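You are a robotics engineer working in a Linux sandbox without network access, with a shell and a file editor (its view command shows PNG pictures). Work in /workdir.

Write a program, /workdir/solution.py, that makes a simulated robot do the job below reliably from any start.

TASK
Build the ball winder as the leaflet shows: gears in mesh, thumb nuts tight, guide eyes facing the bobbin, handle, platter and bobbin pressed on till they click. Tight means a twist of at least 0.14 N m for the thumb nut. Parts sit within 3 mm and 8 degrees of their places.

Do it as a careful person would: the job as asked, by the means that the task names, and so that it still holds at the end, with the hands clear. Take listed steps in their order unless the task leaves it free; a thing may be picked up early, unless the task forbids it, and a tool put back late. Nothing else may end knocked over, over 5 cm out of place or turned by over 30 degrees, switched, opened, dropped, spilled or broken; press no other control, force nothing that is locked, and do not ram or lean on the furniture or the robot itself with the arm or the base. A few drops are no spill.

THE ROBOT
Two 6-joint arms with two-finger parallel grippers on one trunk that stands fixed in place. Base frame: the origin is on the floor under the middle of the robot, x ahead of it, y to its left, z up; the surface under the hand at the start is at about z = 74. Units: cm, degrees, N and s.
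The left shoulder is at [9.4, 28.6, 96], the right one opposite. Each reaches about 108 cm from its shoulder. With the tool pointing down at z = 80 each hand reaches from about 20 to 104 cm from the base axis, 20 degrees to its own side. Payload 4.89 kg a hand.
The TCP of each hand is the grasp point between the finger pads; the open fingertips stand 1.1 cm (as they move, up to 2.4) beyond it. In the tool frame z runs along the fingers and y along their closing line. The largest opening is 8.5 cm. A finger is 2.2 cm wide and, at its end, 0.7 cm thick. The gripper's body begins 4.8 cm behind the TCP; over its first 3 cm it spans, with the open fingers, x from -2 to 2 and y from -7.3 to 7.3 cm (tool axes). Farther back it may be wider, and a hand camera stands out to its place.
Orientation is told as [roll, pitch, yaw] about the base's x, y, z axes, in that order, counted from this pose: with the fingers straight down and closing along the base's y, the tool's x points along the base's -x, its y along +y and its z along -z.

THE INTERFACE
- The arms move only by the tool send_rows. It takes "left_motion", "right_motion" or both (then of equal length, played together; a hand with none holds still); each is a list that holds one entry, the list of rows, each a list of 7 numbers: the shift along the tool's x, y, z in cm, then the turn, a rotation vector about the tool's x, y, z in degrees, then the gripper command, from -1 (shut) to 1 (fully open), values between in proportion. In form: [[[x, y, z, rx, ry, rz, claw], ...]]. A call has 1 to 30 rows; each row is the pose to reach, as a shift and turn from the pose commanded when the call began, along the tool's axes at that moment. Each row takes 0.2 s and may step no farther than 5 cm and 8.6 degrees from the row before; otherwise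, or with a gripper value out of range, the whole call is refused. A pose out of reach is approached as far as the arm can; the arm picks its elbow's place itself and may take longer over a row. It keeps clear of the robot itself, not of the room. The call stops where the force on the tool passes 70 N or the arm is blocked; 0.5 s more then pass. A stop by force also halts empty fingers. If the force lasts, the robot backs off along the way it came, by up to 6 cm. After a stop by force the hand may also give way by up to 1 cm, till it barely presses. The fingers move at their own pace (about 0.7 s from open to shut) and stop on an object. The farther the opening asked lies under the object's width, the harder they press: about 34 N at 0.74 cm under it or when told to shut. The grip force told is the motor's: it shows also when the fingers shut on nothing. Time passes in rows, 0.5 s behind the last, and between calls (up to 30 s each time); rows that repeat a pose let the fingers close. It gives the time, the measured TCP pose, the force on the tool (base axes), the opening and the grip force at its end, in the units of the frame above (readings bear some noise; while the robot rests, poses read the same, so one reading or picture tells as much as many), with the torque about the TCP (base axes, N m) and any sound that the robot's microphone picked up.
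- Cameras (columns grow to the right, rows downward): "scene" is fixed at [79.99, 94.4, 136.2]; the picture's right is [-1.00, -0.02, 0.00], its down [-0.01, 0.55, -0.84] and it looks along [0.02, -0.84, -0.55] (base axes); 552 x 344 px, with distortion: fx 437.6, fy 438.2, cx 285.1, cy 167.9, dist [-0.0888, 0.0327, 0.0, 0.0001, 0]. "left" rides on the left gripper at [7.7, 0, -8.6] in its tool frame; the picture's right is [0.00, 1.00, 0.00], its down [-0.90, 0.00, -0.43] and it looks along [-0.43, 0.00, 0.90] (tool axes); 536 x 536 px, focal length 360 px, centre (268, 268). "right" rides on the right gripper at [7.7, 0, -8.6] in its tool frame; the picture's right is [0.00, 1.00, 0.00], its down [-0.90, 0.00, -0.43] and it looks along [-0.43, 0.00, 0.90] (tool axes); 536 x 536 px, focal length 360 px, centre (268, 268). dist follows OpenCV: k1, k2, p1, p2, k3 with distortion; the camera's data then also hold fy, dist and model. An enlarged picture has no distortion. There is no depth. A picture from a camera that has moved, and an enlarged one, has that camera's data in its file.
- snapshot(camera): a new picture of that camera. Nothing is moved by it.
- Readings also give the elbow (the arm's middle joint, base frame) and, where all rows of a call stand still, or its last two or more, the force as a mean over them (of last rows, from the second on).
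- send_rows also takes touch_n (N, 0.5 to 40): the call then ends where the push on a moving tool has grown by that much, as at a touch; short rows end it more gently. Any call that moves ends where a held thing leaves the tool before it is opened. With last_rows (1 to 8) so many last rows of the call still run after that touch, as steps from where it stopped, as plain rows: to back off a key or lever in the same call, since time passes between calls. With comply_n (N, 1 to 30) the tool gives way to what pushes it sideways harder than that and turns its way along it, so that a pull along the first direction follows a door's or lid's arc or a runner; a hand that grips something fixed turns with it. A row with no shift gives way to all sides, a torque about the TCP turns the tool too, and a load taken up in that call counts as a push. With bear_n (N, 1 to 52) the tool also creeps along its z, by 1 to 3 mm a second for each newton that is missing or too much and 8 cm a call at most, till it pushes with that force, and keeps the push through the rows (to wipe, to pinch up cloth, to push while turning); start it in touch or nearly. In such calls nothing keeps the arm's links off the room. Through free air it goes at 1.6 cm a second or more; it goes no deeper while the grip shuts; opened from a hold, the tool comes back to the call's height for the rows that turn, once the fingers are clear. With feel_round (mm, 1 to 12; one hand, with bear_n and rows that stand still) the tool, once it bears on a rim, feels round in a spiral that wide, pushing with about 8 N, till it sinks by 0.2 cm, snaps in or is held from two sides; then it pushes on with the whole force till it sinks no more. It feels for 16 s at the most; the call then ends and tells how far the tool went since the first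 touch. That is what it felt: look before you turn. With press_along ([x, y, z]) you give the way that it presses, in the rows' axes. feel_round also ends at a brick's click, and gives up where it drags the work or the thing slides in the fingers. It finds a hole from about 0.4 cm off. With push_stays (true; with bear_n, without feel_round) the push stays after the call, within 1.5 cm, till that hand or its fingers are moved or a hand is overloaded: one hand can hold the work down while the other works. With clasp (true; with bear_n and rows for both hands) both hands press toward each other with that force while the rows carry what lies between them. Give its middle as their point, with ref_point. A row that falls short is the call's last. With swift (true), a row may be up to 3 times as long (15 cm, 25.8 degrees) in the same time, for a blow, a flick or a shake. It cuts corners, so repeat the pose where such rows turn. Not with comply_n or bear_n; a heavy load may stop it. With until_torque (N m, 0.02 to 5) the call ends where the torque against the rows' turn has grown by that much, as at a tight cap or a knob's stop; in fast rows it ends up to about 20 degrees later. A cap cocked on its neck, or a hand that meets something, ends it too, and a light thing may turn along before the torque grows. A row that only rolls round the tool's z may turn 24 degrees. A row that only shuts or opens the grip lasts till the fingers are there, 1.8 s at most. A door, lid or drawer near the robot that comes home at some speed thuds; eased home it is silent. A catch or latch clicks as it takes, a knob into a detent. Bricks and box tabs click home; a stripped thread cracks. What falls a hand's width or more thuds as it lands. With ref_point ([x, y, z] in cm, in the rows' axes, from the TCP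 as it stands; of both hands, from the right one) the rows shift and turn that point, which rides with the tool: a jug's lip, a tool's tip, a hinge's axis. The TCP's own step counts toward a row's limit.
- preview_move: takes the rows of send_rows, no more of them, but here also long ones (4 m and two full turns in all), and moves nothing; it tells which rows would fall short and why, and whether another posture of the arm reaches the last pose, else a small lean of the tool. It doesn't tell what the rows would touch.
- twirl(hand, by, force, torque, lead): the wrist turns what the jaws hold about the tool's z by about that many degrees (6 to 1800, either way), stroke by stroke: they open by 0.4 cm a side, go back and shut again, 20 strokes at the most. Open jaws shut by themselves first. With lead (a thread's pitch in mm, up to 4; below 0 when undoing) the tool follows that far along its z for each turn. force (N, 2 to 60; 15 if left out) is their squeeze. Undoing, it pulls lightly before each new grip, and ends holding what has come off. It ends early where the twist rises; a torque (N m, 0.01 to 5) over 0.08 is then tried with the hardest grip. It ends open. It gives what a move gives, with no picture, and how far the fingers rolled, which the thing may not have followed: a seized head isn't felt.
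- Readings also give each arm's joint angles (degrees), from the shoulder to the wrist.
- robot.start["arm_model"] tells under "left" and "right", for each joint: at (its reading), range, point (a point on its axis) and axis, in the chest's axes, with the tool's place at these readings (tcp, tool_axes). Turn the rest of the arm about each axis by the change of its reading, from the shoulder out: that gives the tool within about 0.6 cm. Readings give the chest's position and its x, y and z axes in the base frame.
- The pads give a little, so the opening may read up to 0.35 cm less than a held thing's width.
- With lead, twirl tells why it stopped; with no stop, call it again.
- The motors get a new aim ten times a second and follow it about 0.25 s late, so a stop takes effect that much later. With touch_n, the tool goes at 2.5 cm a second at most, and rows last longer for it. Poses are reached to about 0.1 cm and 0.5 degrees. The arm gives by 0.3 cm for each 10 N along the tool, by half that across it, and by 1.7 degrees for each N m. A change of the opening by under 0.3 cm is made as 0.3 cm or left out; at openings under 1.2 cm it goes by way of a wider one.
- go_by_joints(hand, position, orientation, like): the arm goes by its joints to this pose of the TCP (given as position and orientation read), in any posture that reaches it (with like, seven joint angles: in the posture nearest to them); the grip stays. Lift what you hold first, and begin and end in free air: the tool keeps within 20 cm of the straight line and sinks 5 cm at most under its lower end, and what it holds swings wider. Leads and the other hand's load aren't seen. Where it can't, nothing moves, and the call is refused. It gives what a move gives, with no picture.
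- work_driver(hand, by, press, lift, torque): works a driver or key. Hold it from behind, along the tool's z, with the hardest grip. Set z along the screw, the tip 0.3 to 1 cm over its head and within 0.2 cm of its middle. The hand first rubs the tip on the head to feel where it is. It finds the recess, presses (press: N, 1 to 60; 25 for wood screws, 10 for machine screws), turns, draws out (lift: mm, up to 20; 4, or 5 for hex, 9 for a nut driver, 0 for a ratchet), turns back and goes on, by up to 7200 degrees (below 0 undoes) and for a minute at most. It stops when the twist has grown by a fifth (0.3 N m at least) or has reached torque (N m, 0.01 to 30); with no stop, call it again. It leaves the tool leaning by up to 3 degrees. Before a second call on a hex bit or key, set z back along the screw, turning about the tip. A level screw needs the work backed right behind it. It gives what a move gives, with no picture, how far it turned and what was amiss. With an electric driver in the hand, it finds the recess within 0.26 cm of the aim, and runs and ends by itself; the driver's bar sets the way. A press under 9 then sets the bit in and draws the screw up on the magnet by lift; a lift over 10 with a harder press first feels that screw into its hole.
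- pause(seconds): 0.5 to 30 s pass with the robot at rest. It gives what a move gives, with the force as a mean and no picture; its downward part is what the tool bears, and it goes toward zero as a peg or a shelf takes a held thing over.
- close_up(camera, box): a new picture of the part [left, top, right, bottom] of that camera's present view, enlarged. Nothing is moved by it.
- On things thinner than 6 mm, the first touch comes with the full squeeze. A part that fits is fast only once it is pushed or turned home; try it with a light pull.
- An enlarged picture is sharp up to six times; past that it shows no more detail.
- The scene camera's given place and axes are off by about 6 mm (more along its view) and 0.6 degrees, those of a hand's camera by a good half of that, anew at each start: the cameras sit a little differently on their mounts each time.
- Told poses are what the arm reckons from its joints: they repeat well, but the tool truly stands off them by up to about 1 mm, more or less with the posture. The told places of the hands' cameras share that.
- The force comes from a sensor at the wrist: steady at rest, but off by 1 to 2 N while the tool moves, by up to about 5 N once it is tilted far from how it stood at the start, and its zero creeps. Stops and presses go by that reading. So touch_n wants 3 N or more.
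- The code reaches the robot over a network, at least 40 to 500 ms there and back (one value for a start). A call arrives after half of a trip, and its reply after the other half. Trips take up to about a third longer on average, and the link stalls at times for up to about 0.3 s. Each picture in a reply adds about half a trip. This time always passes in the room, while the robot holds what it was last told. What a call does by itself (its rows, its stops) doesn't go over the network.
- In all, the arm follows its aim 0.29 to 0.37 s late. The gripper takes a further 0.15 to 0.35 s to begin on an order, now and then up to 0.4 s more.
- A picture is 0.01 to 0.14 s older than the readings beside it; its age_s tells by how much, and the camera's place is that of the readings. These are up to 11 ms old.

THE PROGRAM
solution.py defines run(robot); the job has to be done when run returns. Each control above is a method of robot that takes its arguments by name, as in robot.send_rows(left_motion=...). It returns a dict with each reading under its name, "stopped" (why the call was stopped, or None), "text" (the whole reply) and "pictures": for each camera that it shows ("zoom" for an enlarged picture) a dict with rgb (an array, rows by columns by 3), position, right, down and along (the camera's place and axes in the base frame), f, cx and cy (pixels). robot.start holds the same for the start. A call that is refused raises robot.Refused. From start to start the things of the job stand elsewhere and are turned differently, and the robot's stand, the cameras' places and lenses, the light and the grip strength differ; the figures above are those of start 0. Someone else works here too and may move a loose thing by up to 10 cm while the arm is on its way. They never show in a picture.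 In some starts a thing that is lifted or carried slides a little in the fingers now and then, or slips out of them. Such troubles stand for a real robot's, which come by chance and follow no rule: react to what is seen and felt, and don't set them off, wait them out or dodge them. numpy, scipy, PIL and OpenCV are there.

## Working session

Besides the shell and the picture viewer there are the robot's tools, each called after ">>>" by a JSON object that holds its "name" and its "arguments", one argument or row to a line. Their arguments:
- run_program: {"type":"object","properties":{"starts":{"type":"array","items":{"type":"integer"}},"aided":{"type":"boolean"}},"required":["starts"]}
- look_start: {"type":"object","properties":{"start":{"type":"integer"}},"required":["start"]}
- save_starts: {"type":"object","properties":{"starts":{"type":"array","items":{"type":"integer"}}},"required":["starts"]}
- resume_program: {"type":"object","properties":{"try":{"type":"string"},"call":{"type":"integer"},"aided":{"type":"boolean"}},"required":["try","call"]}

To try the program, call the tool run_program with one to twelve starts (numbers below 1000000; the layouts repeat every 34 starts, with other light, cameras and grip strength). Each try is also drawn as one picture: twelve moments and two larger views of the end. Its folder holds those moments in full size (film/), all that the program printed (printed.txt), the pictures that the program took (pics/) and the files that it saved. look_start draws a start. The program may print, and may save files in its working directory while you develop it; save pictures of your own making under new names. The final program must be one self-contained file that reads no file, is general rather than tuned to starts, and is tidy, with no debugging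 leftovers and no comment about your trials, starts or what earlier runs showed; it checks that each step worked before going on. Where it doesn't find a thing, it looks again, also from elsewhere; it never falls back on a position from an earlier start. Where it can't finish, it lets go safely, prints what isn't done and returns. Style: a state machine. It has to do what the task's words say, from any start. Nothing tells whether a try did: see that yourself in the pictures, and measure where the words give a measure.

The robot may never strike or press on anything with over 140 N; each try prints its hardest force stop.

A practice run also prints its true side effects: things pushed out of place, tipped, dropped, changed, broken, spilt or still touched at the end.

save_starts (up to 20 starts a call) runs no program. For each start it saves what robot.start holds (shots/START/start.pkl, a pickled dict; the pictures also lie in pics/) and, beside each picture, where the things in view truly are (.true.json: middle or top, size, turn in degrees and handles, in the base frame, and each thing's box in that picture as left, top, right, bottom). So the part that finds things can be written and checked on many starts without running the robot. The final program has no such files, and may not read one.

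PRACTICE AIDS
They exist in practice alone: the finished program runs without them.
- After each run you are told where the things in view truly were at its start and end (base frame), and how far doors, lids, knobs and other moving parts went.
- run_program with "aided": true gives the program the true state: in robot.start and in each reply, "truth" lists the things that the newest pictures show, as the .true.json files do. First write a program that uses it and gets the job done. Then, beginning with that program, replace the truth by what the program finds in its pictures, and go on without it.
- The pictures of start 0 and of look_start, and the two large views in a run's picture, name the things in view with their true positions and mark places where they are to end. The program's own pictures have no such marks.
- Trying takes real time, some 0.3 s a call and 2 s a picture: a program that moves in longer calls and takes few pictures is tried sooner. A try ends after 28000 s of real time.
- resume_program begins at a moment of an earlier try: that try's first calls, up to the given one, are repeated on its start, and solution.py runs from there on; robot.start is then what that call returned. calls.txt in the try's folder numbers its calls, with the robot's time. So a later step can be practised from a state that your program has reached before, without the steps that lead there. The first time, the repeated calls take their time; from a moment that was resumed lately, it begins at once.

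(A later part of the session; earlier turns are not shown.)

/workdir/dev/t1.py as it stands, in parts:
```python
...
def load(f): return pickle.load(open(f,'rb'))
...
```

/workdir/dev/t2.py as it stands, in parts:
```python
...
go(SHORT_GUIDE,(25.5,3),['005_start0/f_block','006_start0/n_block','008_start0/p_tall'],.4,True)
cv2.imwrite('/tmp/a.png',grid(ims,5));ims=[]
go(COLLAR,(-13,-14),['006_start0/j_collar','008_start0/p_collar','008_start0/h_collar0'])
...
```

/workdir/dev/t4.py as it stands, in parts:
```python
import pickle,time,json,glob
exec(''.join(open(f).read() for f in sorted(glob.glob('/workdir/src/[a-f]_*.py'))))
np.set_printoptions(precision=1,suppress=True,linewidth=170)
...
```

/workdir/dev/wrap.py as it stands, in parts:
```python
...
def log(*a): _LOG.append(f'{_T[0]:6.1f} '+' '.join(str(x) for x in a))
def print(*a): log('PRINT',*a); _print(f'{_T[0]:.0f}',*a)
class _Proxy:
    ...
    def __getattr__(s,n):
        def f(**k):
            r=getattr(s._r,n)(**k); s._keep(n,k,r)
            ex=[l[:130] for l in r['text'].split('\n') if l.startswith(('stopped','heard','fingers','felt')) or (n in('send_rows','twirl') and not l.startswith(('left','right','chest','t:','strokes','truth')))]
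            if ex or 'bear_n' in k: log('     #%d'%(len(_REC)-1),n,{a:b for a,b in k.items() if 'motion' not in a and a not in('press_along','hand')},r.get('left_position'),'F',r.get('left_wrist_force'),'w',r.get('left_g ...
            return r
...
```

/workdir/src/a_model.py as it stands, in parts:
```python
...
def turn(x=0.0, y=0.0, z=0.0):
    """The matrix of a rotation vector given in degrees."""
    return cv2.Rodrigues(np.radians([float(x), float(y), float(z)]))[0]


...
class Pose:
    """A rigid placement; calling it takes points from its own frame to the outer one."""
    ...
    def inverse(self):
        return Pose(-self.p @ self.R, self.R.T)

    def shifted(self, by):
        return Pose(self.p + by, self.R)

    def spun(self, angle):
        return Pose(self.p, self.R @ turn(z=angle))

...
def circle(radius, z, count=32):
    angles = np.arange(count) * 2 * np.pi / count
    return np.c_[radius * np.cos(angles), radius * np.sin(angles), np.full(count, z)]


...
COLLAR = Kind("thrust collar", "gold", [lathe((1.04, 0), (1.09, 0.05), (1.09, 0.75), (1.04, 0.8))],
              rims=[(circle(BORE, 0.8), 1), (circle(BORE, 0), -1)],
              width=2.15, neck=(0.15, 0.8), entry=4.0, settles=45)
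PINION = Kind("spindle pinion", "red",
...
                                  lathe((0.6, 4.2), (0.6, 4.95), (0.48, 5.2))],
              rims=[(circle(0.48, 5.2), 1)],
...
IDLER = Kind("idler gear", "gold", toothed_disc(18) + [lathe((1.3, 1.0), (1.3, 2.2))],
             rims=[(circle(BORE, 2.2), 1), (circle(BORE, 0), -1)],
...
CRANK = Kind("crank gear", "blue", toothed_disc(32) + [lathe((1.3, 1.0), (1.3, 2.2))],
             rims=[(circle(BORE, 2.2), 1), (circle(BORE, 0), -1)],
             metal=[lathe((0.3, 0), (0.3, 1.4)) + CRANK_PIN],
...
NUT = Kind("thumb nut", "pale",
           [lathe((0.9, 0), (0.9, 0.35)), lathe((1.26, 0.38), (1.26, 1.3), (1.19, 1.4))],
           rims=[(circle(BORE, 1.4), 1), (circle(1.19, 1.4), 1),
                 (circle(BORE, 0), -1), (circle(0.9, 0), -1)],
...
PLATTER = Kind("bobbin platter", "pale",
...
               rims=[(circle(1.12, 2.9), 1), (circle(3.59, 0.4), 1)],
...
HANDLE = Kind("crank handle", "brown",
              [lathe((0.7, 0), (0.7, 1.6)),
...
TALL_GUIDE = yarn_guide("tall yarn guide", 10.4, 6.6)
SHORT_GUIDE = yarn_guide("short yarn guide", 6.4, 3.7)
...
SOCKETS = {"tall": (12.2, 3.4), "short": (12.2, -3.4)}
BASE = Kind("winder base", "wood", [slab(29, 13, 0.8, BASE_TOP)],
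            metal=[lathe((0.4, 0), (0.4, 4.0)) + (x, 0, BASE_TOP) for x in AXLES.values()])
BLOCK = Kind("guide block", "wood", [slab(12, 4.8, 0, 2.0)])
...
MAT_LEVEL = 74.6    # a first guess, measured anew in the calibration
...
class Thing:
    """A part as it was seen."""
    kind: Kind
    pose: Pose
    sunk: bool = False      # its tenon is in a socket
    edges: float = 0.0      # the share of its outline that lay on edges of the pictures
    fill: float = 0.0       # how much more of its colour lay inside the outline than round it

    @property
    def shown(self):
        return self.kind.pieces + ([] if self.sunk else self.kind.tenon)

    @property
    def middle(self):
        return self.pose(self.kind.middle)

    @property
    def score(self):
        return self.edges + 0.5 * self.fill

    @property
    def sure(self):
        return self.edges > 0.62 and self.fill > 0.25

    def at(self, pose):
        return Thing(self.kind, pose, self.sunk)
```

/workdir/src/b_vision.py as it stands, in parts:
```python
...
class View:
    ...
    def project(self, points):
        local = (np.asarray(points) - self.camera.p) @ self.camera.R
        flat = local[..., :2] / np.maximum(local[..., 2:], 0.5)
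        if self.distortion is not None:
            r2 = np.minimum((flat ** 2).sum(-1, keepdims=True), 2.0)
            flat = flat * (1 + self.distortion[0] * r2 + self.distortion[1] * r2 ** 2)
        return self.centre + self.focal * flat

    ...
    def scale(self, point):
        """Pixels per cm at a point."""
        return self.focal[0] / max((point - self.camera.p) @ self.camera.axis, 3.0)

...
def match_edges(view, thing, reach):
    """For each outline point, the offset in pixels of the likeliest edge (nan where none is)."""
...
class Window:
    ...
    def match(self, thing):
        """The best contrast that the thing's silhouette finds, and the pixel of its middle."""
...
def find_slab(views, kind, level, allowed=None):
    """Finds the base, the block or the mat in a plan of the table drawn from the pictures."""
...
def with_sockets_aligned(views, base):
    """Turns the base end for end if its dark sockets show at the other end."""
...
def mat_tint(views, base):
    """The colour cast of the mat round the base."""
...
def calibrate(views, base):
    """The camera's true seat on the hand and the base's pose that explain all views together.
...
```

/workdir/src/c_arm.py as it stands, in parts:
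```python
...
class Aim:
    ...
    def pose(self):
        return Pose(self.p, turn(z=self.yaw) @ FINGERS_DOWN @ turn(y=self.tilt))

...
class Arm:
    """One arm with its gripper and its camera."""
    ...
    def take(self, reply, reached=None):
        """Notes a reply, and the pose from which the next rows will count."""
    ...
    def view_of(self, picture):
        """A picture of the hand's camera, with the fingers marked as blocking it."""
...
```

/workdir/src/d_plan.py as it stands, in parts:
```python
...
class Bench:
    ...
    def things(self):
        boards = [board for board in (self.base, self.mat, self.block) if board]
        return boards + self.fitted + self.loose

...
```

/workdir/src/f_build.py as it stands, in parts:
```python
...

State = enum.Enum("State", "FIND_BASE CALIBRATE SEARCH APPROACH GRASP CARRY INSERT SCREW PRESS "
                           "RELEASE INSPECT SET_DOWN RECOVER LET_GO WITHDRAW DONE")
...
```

View /workdir/runs/009_start11/film.png

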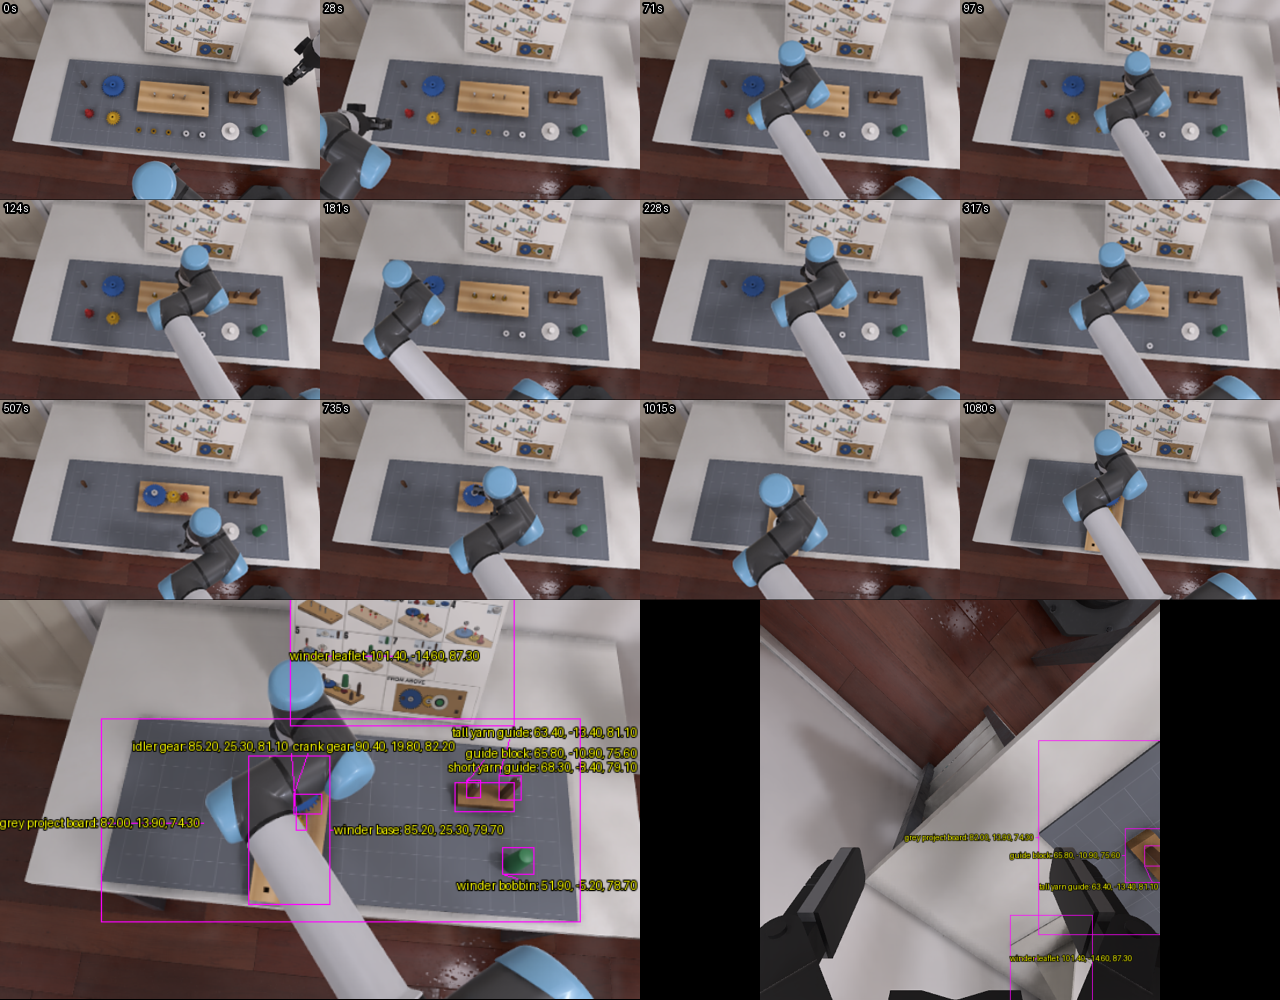

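```bash
cd /workdir && cat > dev/rp.py <<'EOF'
import pickle,time,sys,json,glob,re,os
exec(''.join(open(f).read() for f in sorted(glob.glob('/workdir/src/[a-f]_*.py'))))
np.set_printoptions(precision=2,suppress=True,linewidth=190)
KN={k.name:k for k in(COLLAR,PINION,IDLER,CRANK,NUT,PLATTER,HANDLE,BOBBIN,TALL_GUIDE,SHORT_GUIDE,BASE,BLOCK)}
class Run:
    def __init__(s,d):
        s.d=d=glob.glob(f'/workdir/runs/{d}')[0];s.R=pickle.load(open(d+'/rec.pkl','rb'));s.log=open(d+'/log.txt').read().split('\n')
        fs=sorted((f for f in glob.glob(d+'/pics/*.png') if '/000_' not in f),key=lambda f:int(os.path.basename(f).split('_')[0]))
        s.idx=[i for i,(n,k,r) in enumerate(s.R) if i and r['pictures']];s.file=dict(zip(s.idx,fs[-len(s.idx):]))
        s.start=s.R[0][2]
        for c,p in s.start['pictures'].items(): p['rgb']=cv2.imread(f'{d}/pics/000_{c}.png')[:,:,::-1]
        s.arm=Arm(s,'left');s.cache={}
    def state(s,i): return [l for l in s.log if re.match(r' *[\d.]+ #\d+ [A-Z]',l) and int(l.split('#')[1].split()[0])<i][-1].split(None,2)[2]
    def find(s,txt): return [i for i in s.idx if txt in s.state(i)]
    def view(s,i):
        p=dict(list(s.R[i][2]['pictures'].values())[0]);p['rgb']=cv2.imread(s.file[i])[:,:,::-1]
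        s.arm.take([r for n,k,r in s.R[:i] if 'left_position' in r][-1]);return s.arm.view_of(p)
    def cal(s):
        s.arm.correction=Pose();V=[s.view(i) for i in s.find('CALIBRATE')[-5:]];c,b,m=calibrate(V,find_slab(V,BASE,MAT_LEVEL))
        s.arm.correction=c;s.arm.tint=mat_tint(V,b);s.base=with_sockets_aligned(V,b);s.V=V;s.misfit=m;return s
    def at(s,k,u,v,z=0,sunk=False): return Thing(k,s.base.pose@Pose((u,v,z)),sunk)
def draw(v,things,crop=None,size=400):
    im=np.clip(v.rgb[:,:,::-1]*(1-.35*v.blocked[...,None]*np.array([1,1,0])),0,255).astype(np.uint8).copy()
    c,h=(np.array(v.shape[::-1])/2,v.shape[0]/2) if crop is None else (v.project(things[0].middle),crop*v.scale(things[0].middle))
    k=size/(2*h);im=cv2.warpAffine(im,np.array([[k,0,-k*(c[0]-h)],[0,k,-k*(c[1]-h)]]),(size,size),flags=cv2.INTER_CUBIC)
    for t in things:
        sc=v.scale(t.middle);P,N,o=match_edges(v,t,max(2.5,.08*sc))[:3]
        for u,oo in zip((v.project(P)-(c-h))*k,o): cv2.circle(im,tuple(np.round(u*16).astype(int)),10,(0,255,0) if abs(oo)<max(.9,.045*sc) else (255,0,255),-1,cv2.LINE_AA,4)
    return im
def grid(ims,n,out='/tmp/a.png'):
    ims=ims+[ims[0]*0]*(-len(ims)%n);cv2.imwrite(out,np.vstack([np.hstack(ims[i:i+n]) for i in range(0,len(ims),n)]))
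EOF
cat > /tmp/t.py <<'EOF'
exec(open('/workdir/dev/rp.py').read())
r=Run('009_start5').cal();ims=[]
g=r.at(TALL_GUIDE,32.5,3,.4,True)
for i in r.find('APPROACH tall')[:1]+r.find('GRASP tall')[:1]: ims.append(draw(r.view(i),[g],4,450))
ims.append(draw(r.view(r.find('CARRY tall')[-1]),[],None,450))
i=r.find('SEARCH thrust')[2];ims.append(draw(r.view(i),[r.at(COLLAR,u,-14) for u in(-7,-13,-1)],9,450))
i=r.find('CARRY thrust')[0];ims.append(draw(r.view(i),[r.base],None,450))
ims.append(draw(r.view(r.find('INSPECT winder bobbin')[0]),[r.base],None,450))
ims.append(draw(r.view(r.find('INSPECT winder bobbin')[1]),[],None,450))
r=Run('009_start3').cal();ims.append(draw(r.view(r.find('CARRY crank')[-1]),[],None,450))
grid(ims,4)
L=[]
for s in range(34):
    T=[t for f in glob.glob(f'/workdir/shots/{s}/pics/*.true.json') for t in json.load(open(f))['things']]
    b=[t for t in T if t['name']=='winder base'][0];l=[t for t in T if 'leaflet' in t['name']]
    if l: L.append([*(Pose(b['centre'],turn(z=b['yaw'])).inverse()(l[0]['centre']))[:2],l[0]['yaw']-b['yaw'],*l[0]['size']])
print(len(L),np.min(L,0),np.max(L,0))
EOF
python3 /tmp/t.py; grep -h "held \[" runs/009_start{0,3,11}/log.txt | cut -c1-130
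```

```text
1 [12.87 27.29 -1.   42.   19.3  26.5 ] [12.87 27.29 -1.   42.   19.3  26.5 ]
  51.9    held [ 0.01 -0.    2.59] slant -0.1 spin 162.5 -> [ 0.08 -0.    2.49] slant -0.6 spin 162.5 e1.00/1.00
  78.5    held [-0.05  0.    2.54] slant -0.1 spin 166.9 -> [0.04 0.   2.46] slant -0.6 spin 166.9 e1.00/1.00
 106.9    held [-0.02  0.    2.53] slant -0.3 spin -153.5 -> [0.05 0.   2.45] slant -0.6 spin -153.5 e1.00/1.00
 137.8    held [0.58 0.   4.27] slant -15.0 spin -159.3 -> [0.64 0.   4.21] slant -15.4 spin -159.8 e0.99/0.99
 167.2    held [0.02 0.   3.53] slant -0.0 spin 179.9 -> [ 0.09 -0.    3.87] slant -0.3 spin 177.2 e0.99/0.99
 195.1    held [ 1.28 -0.    3.58] slant -24.9 spin -52.8 -> [1.3  0.   3.51] slant -24.7 spin -52.7 e0.99/0.99
 221.8    held [-0.03 -0.    2.65] slant 0.3 spin 165.7 -> [-0.06 -0.    2.61] slant 0.4 spin 165.7 e0.96/0.96
 419.1    held [-0.03  0.    2.68] slant 0.1 spin 175.6 -> [-0.02 -0.    2.68] slant 0.6 spin 175.6 e0.98/0.98
 616.7    held [ 0.03 -0.    3.11] slant -0.1 spin 152.8 -> [0.07 0.   2.99] slant -0.1 spin 152.8 e0.92/0.92
 654.4    held [2.73 0.   4.66] slant -45.2 spin 148.4 -> [2.78 0.   4.52] slant -45.9 spin 148.1 e1.00/1.00
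  58.0    held [-0.06 -0.    2.59] slant 0.1 spin 170.2 -> [-0.    0.    2.48] slant -0.4 spin 170.2 e1.00/1.00
  88.4    held [-0.04 -0.    2.57] slant 0.1 spin 170.6 -> [0.03 0.   2.45] slant -0.5 spin 170.6 e1.00/1.00
 119.5    held [ 0.01 -0.    2.58] slant 0.1 spin -167.6 -> [0.09 0.   2.48] slant -0.5 spin -167.6 e1.00/1.00
 152.2    held [0.34 0.   4.27] slant -10.1 spin 170.2 -> [0.4  0.   4.24] slant -10.6 spin 169.8 e1.00/1.00
 216.2    held [-0.02 -0.    3.55] slant 0.1 spin -165.9 -> [-0.01  0.    3.53] slant -0.2 spin -165.6 e1.00/1.00
  58.5    held [0.03 0.   2.59] slant 0.1 spin -176.7 -> [0.1  0.   2.43] slant 0.1 spin -176.7 e1.00/1.00
  89.8    held [-0.04 -0.    2.56] slant 0.2 spin 155.9 -> [0.04 0.   2.44] slant -0.1 spin 155.9 e1.00/1.00
 121.7    held [-0.07  0.    2.55] slant 0.3 spin -165.8 -> [-0.    0.    2.46] slant -0.3 spin -165.8 e1.00/1.00
 196.4    held [0.13 0.   4.14] slant -4.8 spin -177.0 -> [0.15 0.   4.1 ] slant -5.2 spin -176.7 e0.98/0.98
 229.1    held [0.01 0.   3.59] slant -0.1 spin 179.8 -> [-0.01  0.    3.58] slant -0.2 spin 179.7 e0.99/0.99
 260.6    held [1.29 0.   3.51] slant -25.3 spin -52.6 -> [1.29 0.   3.48] slant -25.1 spin -52.5 e0.99/0.99
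 305.1    held [ 0.01 -0.    2.76] slant 0.0 spin 159.5 -> [0.01 0.   2.71] slant 0.3 spin 159.5 e0.98/0.98
 521.0    held [0.05 0.   2.77] slant -0.2 spin 178.6 -> [0.03 0.   2.72] slant 0.0 spin 178.6 e0.97/0.97
 720.0    held [ 0.01 -0.    3.11] slant 0.0 spin 154.8 -> [0.07 0.   2.99] slant 0.0 spin 154.8 e0.95/0.95
 754.7    held [2.73 0.   4.69] slant -45.0 spin -164.5 -> [2.82 0.   4.52] slant -46.0 spin -164.3 e1.00/1.00
```

View /tmp/a.png

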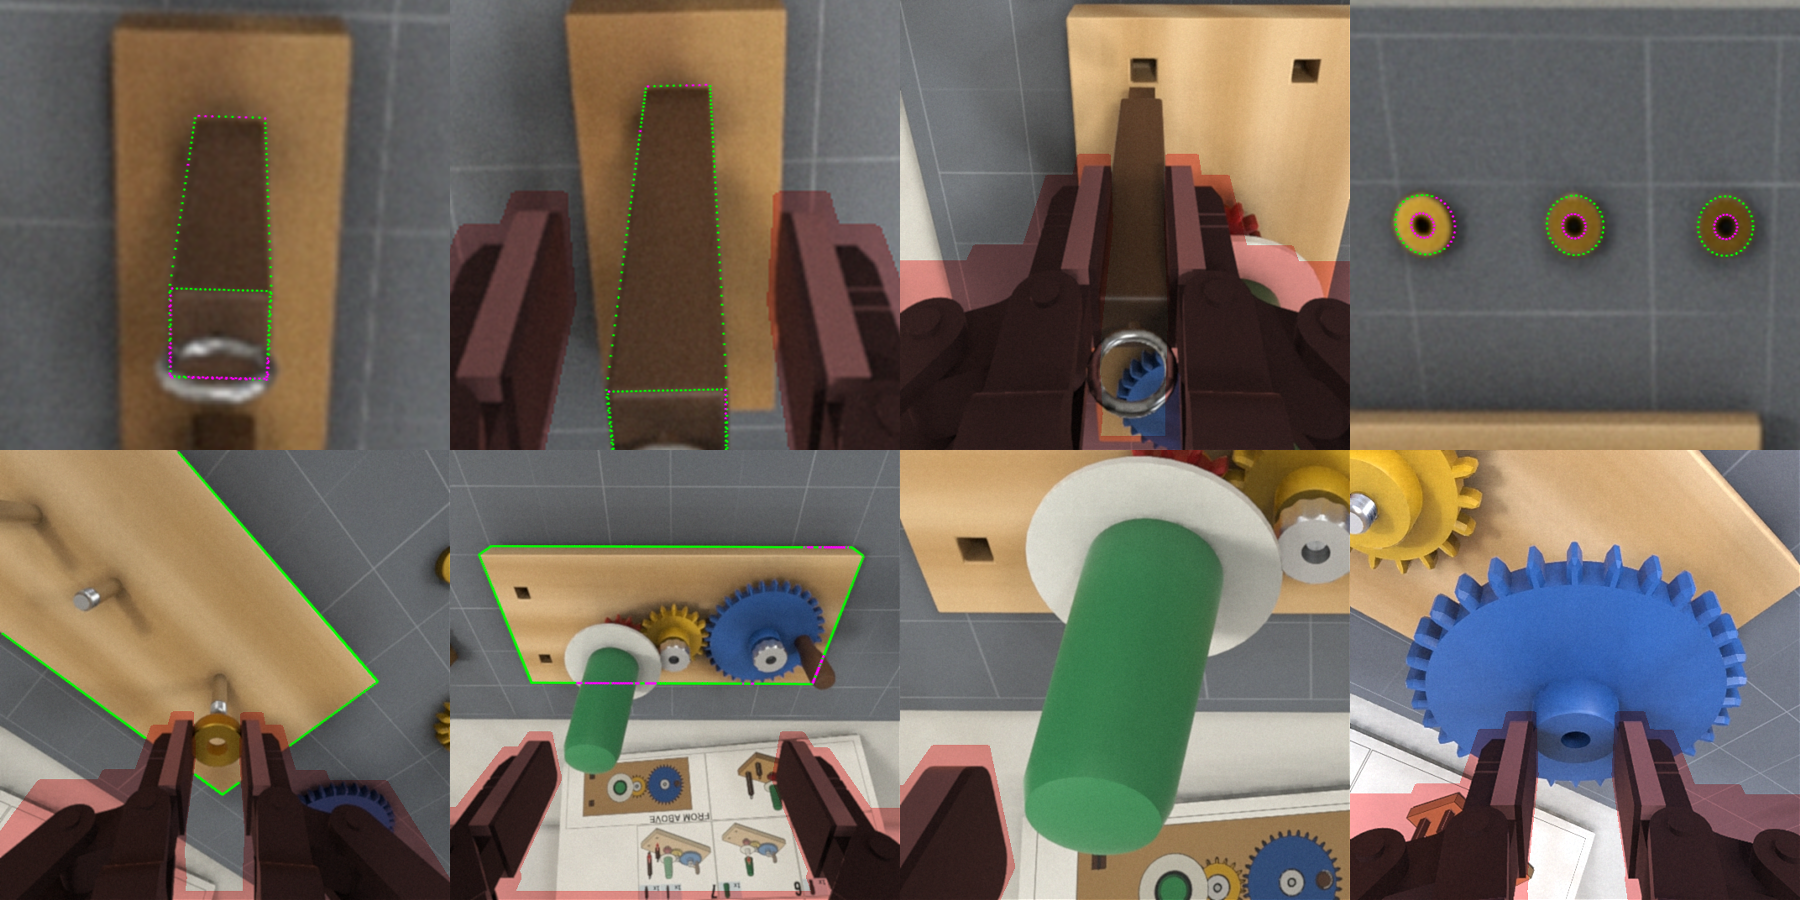

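```bash
cd /workdir && cat > /tmp/t.py <<'EOF'
exec(open('/workdir/dev/rp.py').read())
np.set_printoptions(precision=3)
for d in ('009_start0','009_start3','009_start5','009_start11'):
    r=Run(d).cal();b=r.base
    V=r.V+[r.view(i) for i in r.find('SEARCH thrust')[1:3]+r.find('CARRY thrust')[::2]+r.find('INSPECT thrust')[:1]]
    M=[]
    for v in V:
        P,N,o=match_edges(v,b,2.5);k=abs(o)<2
        M.append((b.pose.inverse()(P[k]),N[k],(v.project(P)+o[:,None]*N)[k]))
    c0=r.arm.correction
    def res(y,free):
        x=np.zeros(17);x[free]=y;out=[]
        for v,(P,N,T) in zip(V,M):
            v.camera=v.told@c0@Pose(x[:3],turn(*x[3:6]));Q=P*(1+x[10]/14.5,1+x[11]/6.5,1);Q[:,2]+=x[12]*(2.8-P[:,2])/2
            u=v.project(b.pose.shifted(x[6:9]).spun(x[9])(Q));u=(u-v.centre)*(1+x[14]/100)+v.centre+x[15:17]
            out.append(((u-T)*N).sum(1)+x[13])
        return np.concatenate(out)
    for extra in ([],[10,11,12],[10,11,12,13],[10,11,12,13,14,15,16]):
        free=list(range(10))+extra;s=least_squares(res,np.zeros(len(free)),args=(free,),loss='soft_l1',f_scale=.3)
        print(d[4:],s.x[:6],s.x[6:10],s.x[10:],'%.3f'%np.median(abs(s.fun)))
EOF
python3 /tmp/t.py
```

```text
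start0 [ 0.015 -0.023 -0.008 -0.047 -0.039  0.041] [ 0.003 -0.003  0.002 -0.054] [] 0.082
start0 [ 0.015 -0.014 -0.015 -0.043 -0.038  0.038] [-0.    -0.003  0.026 -0.05 ] [-0.009 -0.005 -0.03 ] 0.077
start0 [ 0.015 -0.021  0.008 -0.048 -0.04   0.04 ] [-0.001 -0.004  0.01  -0.053] [-0.023 -0.017 -0.005  0.149] 0.075
start0 [ 0.019 -0.009 -0.051  0.003 -0.029  0.039] [-0.001 -0.004  0.03  -0.052] [-0.004  0.001 -0.033 -0.079  0.153  0.138 -0.252] 0.074
start3 [-0.003 -0.058 -0.019 -0.144 -0.022  0.083] [ 0.011  0.009  0.011 -0.102] [] 0.154
start3 [-0.001 -0.055 -0.015 -0.143 -0.025  0.083] [ 0.01   0.009  0.023 -0.104] [-0.01  -0.004 -0.01 ] 0.153
start3 [-0.001 -0.059  0.007 -0.145 -0.025  0.087] [ 0.01   0.009  0.01  -0.108] [-0.025 -0.017  0.013  0.157] 0.154
start3 [-0.011 -0.052 -0.038  0.037 -0.086  0.07 ] [ 0.008  0.007  0.024 -0.104] [ 0.003  0.004 -0.02  -0.054  0.088 -0.62  -1.191] 0.142
start5 [ 0.011 -0.006  0.007 -0.009 -0.013 -0.011] [-0.002  0.    -0.008  0.014] [] 0.101
start5 [ 0.012 -0.003 -0.001 -0.008 -0.016 -0.013] [-0.004 -0.001  0.001  0.014] [-0.004  0.    -0.01 ] 0.096
start5 [ 0.013 -0.007  0.019 -0.011 -0.019 -0.011] [-0.004 -0.001 -0.01   0.012] [-0.015 -0.009  0.009  0.119] 0.095
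start5 [ 0.015 -0.008  0.025 -0.031  0.002 -0.011] [-0.004 -0.002 -0.013  0.013] [-0.019 -0.011  0.012  0.15  -0.015  0.188  0.137] 0.094
start11 [-0.042 -0.013  0.012 -0.019  0.067 -0.012] [ 0.012  0.001 -0.01   0.05 ] [] 0.117
start11 [-0.044 -0.011  0.03  -0.021  0.072 -0.011] [0.009 0.003 0.01  0.05 ] [-0.019 -0.012 -0.019] 0.105
start11 [-0.042 -0.005  0.011 -0.016  0.07  -0.014] [0.009 0.003 0.022 0.053] [-0.007 -0.003 -0.039 -0.129] 0.105
start11 [-0.05  -0.006  0.001  0.006  0.034 -0.016] [0.009 0.002 0.025 0.052] [ 0.001  0.003 -0.045 -0.176  0.006 -0.379 -0.182] 0.099
```

```bash
cd /workdir && wc -l src/*.py && cat src/a_model.py
```

```text
  250 src/a_model.py
  477 src/b_vision.py
  226 src/c_arm.py
  270 src/d_plan.py
  150 src/e_scout.py
  297 src/f_build.py
 1670 total
"""Builds the ball winder in the leaflet's order, with one arm and its hand camera.

The camera is first calibrated on the winder's base. Parts are found by colour and measured by
fitting their outlines: where they lie, in the fingers, and once more on their seats.
Units are cm, degrees, N and N m. A part's origin is the middle of its foot, its z points up.
"""
import copy
import enum
import itertools
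from dataclasses import dataclass, field

import cv2
import numpy as np
from scipy import ndimage
from scipy.optimize import least_squares
from scipy.spatial.transform import Rotation

# --------------------------------------------------------------------------------------------
# Geometry
# --------------------------------------------------------------------------------------------

UP = np.array([0.0, 0.0, 1.0])


def turn(x=0.0, y=0.0, z=0.0):
    """The matrix of a rotation vector given in degrees."""
    return cv2.Rodrigues(np.radians([float(x), float(y), float(z)]))[0]


def wrap(angle, period=360.0):
    return (angle + period / 2) % period - period / 2


def norm(vector):
    return np.linalg.norm(vector, axis=-1)


def bearing(vector):
    return np.degrees(np.arctan2(vector[1], vector[0]))


def ramp(value, zero, one):
    return np.clip((value - zero) / (one - zero), 0.0, 1.0)


class Pose:
    """A rigid placement; calling it takes points from its own frame to the outer one."""

    def __init__(self, position=(0.0, 0.0, 0.0), rotation=None):
        self.p = np.array(position, float)
        self.R = np.eye(3) if rotation is None else rotation

    def __call__(self, points):
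        return np.asarray(points, float) @ self.R.T + self.p

    def __matmul__(self, other):
        return Pose(self(other.p), self.R @ other.R)

    def inverse(self):
        return Pose(-self.p @ self.R, self.R.T)

    def shifted(self, by):
        return Pose(self.p + by, self.R)

    def spun(self, angle):
        return Pose(self.p, self.R @ turn(z=angle))

    @property
    def axis(self):
        return self.R[:, 2]

    @property
    def heading(self):
        return bearing(self.R[:, 0])

    @property
    def lean(self):
        return np.degrees(np.arccos(np.clip(self.R[2, 2], -1.0, 1.0)))


def circle(radius, z, count=32):
    angles = np.arange(count) * 2 * np.pi / count
    return np.c_[radius * np.cos(angles), radius * np.sin(angles), np.full(count, z)]


def square(side, z):
    return circle(side / np.sqrt(2), z, 4) @ turn(z=45).T


def box(xs, ys, zs):
    return np.array(list(itertools.product(xs, ys, zs)), float)


def slab(length, width, low, high):
    return box((-length / 2, length / 2), (-width / 2, width / 2), (low, high))


def lathe(*profile):
    """A convex turned piece from its (radius, height) pairs."""
    return np.vstack([circle(radius, z) for radius, z in profile])


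def toothed_disc(teeth):
    pitch = 0.15 * teeth
    tooth = np.vstack([box((pitch - 0.4, pitch), (-0.2, 0.2), (0.25, 0.75)),
                       box((pitch + 0.26,), (-0.09, 0.09), (0.25, 0.75)),
                       box((pitch - 0.4, pitch + 0.13), (-0.04, 0.04), (0.0, 1.0))])
    disc = lathe((pitch - 0.34, 0.0), (pitch - 0.33, 1.0))
    return [disc] + [tooth @ turn(z=360 * i / teeth).T for i in range(teeth)]


# --------------------------------------------------------------------------------------------
# The kit
# --------------------------------------------------------------------------------------------

@dataclass(eq=False)
class Kind:
    """The shape of a sort of part, and how it is handled."""
    name: str
    colour: str
    pieces: list                                # convex pieces that show in its colour
    rims: list = field(default_factory=list)    # edges on its ends: (loop, +1 top / -1 foot)
    tenon: list = field(default_factory=list)   # pieces hidden while it stands in a socket
    metal: list = field(default_factory=list)   # bright fittings, not part of the outline
    width: float = 0.0      # between the pads
    neck: tuple = (0, 0)    # the heights between which the pads may lie
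    entry: float = 0.0      # how far above its seat it meets its axle, pin or socket
    proud: float = 0.3      # how far above its seat it may stop at a light touch
    settles: float = 0.0    # the lean from which it drops back on its foot
    period: float = 0.0     # the spin after which it sits the same again (0: any spin will do)
    teeth: int = 0
    clicks: bool = False

    def __post_init__(self):
        self.solid = self.pieces + self.tenon + self.metal
        points = np.vstack(self.pieces)
        self.radius = norm(points[:, :2]).max()
        self.height = points[:, 2].max()
        self.middle = UP * (points[:, 2].min() + self.height) / 2
        self.size = max(2 * self.radius, self.height)


BORE = 0.455
CRANK_PIN = np.array([-3.4, 0.0, 1.0])
EYE_RADIUS, EYE_RISE = 0.72, 0.95
TENON = 1.6


def yarn_guide(name, top, neck):
    return Kind(name, "brown", [slab(1.45, 1.45, TENON, top)], rims=[(square(1.42, top), 1)],
                tenon=[slab(1.0, 1.0, 0.0, TENON)], metal=[slab(1.0, 1.7, top, top + 1.8)],
                width=1.5, neck=(neck, top), entry=TENON, period=180)


COLLAR = Kind("thrust collar", "gold", [lathe((1.04, 0), (1.09, 0.05), (1.09, 0.75), (1.04, 0.8))],
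              rims=[(circle(BORE, 0.8), 1), (circle(BORE, 0), -1)],
              width=2.15, neck=(0.15, 0.8), entry=4.0, settles=45)
PINION = Kind("spindle pinion", "red",
              toothed_disc(12) + [lathe((1.0, 1.0), (1.0, 4.15), (0.95, 4.2)),
                                  lathe((0.6, 4.2), (0.6, 4.95), (0.48, 5.2))],
              rims=[(circle(0.48, 5.2), 1)],
              width=2.0, neck=(1.7, 4.2), entry=3.2, settles=25, period=30, teeth=12)
IDLER = Kind("idler gear", "gold", toothed_disc(18) + [lathe((1.3, 1.0), (1.3, 2.2))],
             rims=[(circle(BORE, 2.2), 1), (circle(BORE, 0), -1)],
             width=2.6, neck=(1.15, 2.2), entry=3.2, settles=55, period=20, teeth=18)
CRANK = Kind("crank gear", "blue", toothed_disc(32) + [lathe((1.3, 1.0), (1.3, 2.2))],
             rims=[(circle(BORE, 2.2), 1), (circle(BORE, 0), -1)],
             metal=[lathe((0.3, 0), (0.3, 1.4)) + CRANK_PIN],
             width=2.6, neck=(1.12, 2.2), entry=3.2, settles=55, period=360, teeth=32)
NUT = Kind("thumb nut", "pale",
           [lathe((0.9, 0), (0.9, 0.35)), lathe((1.26, 0.38), (1.26, 1.3), (1.19, 1.4))],
           rims=[(circle(BORE, 1.4), 1), (circle(1.19, 1.4), 1),
                 (circle(BORE, 0), -1), (circle(0.9, 0), -1)],
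           width=2.6, neck=(0.35, 1.3), entry=0.95, proud=0.85, settles=40)
PLATTER = Kind("bobbin platter", "pale",
               [lathe((3.59, 0), (3.59, 0.4)), lathe((1.3, 0.4), (1.3, 2.55), (1.12, 2.9))],
               rims=[(circle(1.12, 2.9), 1), (circle(3.59, 0.4), 1)],
               width=2.6, neck=(0.7, 2.55), entry=1.0, proud=0.5, settles=55, clicks=True)
HANDLE = Kind("crank handle", "brown",
              [lathe((0.7, 0), (0.7, 1.6)),
               lathe((0.7, 1.6), (0.9, 2.6), (0.9, 4.7), (0.7, 5.25), (0.3, 5.4))],
              width=1.8, neck=(2.7, 4.7), entry=1.4, proud=0.7, settles=2, clicks=True)
BOBBIN = Kind("winder bobbin", "green", [lathe((1.97, 0), (1.6, 7.4), (1.42, 7.95), (0.6, 8.2))],
              width=3.5, neck=(4.3, 7.4), entry=2.6, proud=0.9, settles=8, clicks=True)
TALL_GUIDE = yarn_guide("tall yarn guide", 10.4, 6.6)
SHORT_GUIDE = yarn_guide("short yarn guide", 6.4, 3.7)

BASE_TOP = 2.8
AXLES = {"crank": -7.82, "idler": -0.26, "spindle": 4.30}
SOCKETS = {"tall": (12.2, 3.4), "short": (12.2, -3.4)}
BASE = Kind("winder base", "wood", [slab(29, 13, 0.8, BASE_TOP)],
            metal=[lathe((0.4, 0), (0.4, 4.0)) + (x, 0, BASE_TOP) for x in AXLES.values()])
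BLOCK = Kind("guide block", "wood", [slab(12, 4.8, 0, 2.0)])
MAT = Kind("project board", "grey", [slab(96, 36, -0.6, 0)])
LEAFLET = Kind("leaflet", "pale", [box((-25, 25), (18.5, 45), (0, 27))])    # room kept for it
MAT_LEVEL = 74.6    # a first guess, measured anew in the calibration


@dataclass(eq=False)
class Step:
    """A part and its seat in the frame of the base (the handle's seat rides on the crank)."""
    kind: Kind
    where: str
    seat: Pose


STEPS = [
    *(Step(COLLAR, f"the {name} axle", Pose((x, 0, BASE_TOP))) for name, x in AXLES.items()),
    Step(PINION, "the spindle axle", Pose((AXLES["spindle"], 0, 3.6))),
    Step(IDLER, "the idler axle", Pose((AXLES["idler"], 0, 3.6))),
    Step(CRANK, "the crank axle", Pose((AXLES["crank"], 0, 3.6))),
    Step(NUT, "the crank axle", Pose((AXLES["crank"], 0, 5.87))),
    Step(NUT, "the idler axle", Pose((AXLES["idler"], 0, 5.87))),
    Step(PLATTER, "the pinion", Pose((AXLES["spindle"], 0, 7.8))),
    Step(HANDLE, "the crank pin", Pose(CRANK_PIN)),
    Step(BOBBIN, "the platter", Pose((AXLES["spindle"], 0, 8.1))),
    Step(TALL_GUIDE, "its socket", Pose((*SOCKETS["tall"], BASE_TOP - TENON))),
    Step(SHORT_GUIDE, "its socket", Pose((*SOCKETS["short"], BASE_TOP - TENON))),
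]
MESHES_WITH = {IDLER: PINION, CRANK: IDLER}


@dataclass(eq=False)
class Thing:
    """A part as it was seen."""
    kind: Kind
    pose: Pose
    sunk: bool = False      # its tenon is in a socket
    edges: float = 0.0      # the share of its outline that lay on edges of the pictures
    fill: float = 0.0       # how much more of its colour lay inside the outline than round it

    @property
    def shown(self):
        return self.kind.pieces + ([] if self.sunk else self.kind.tenon)

    @property
    def middle(self):
        return self.pose(self.kind.middle)

    @property
    def score(self):
        return self.edges + 0.5 * self.fill

    @property
    def sure(self):
        return self.edges > 0.62 and self.fill > 0.25

    def at(self, pose):
        return Thing(self.kind, pose, self.sunk)
```

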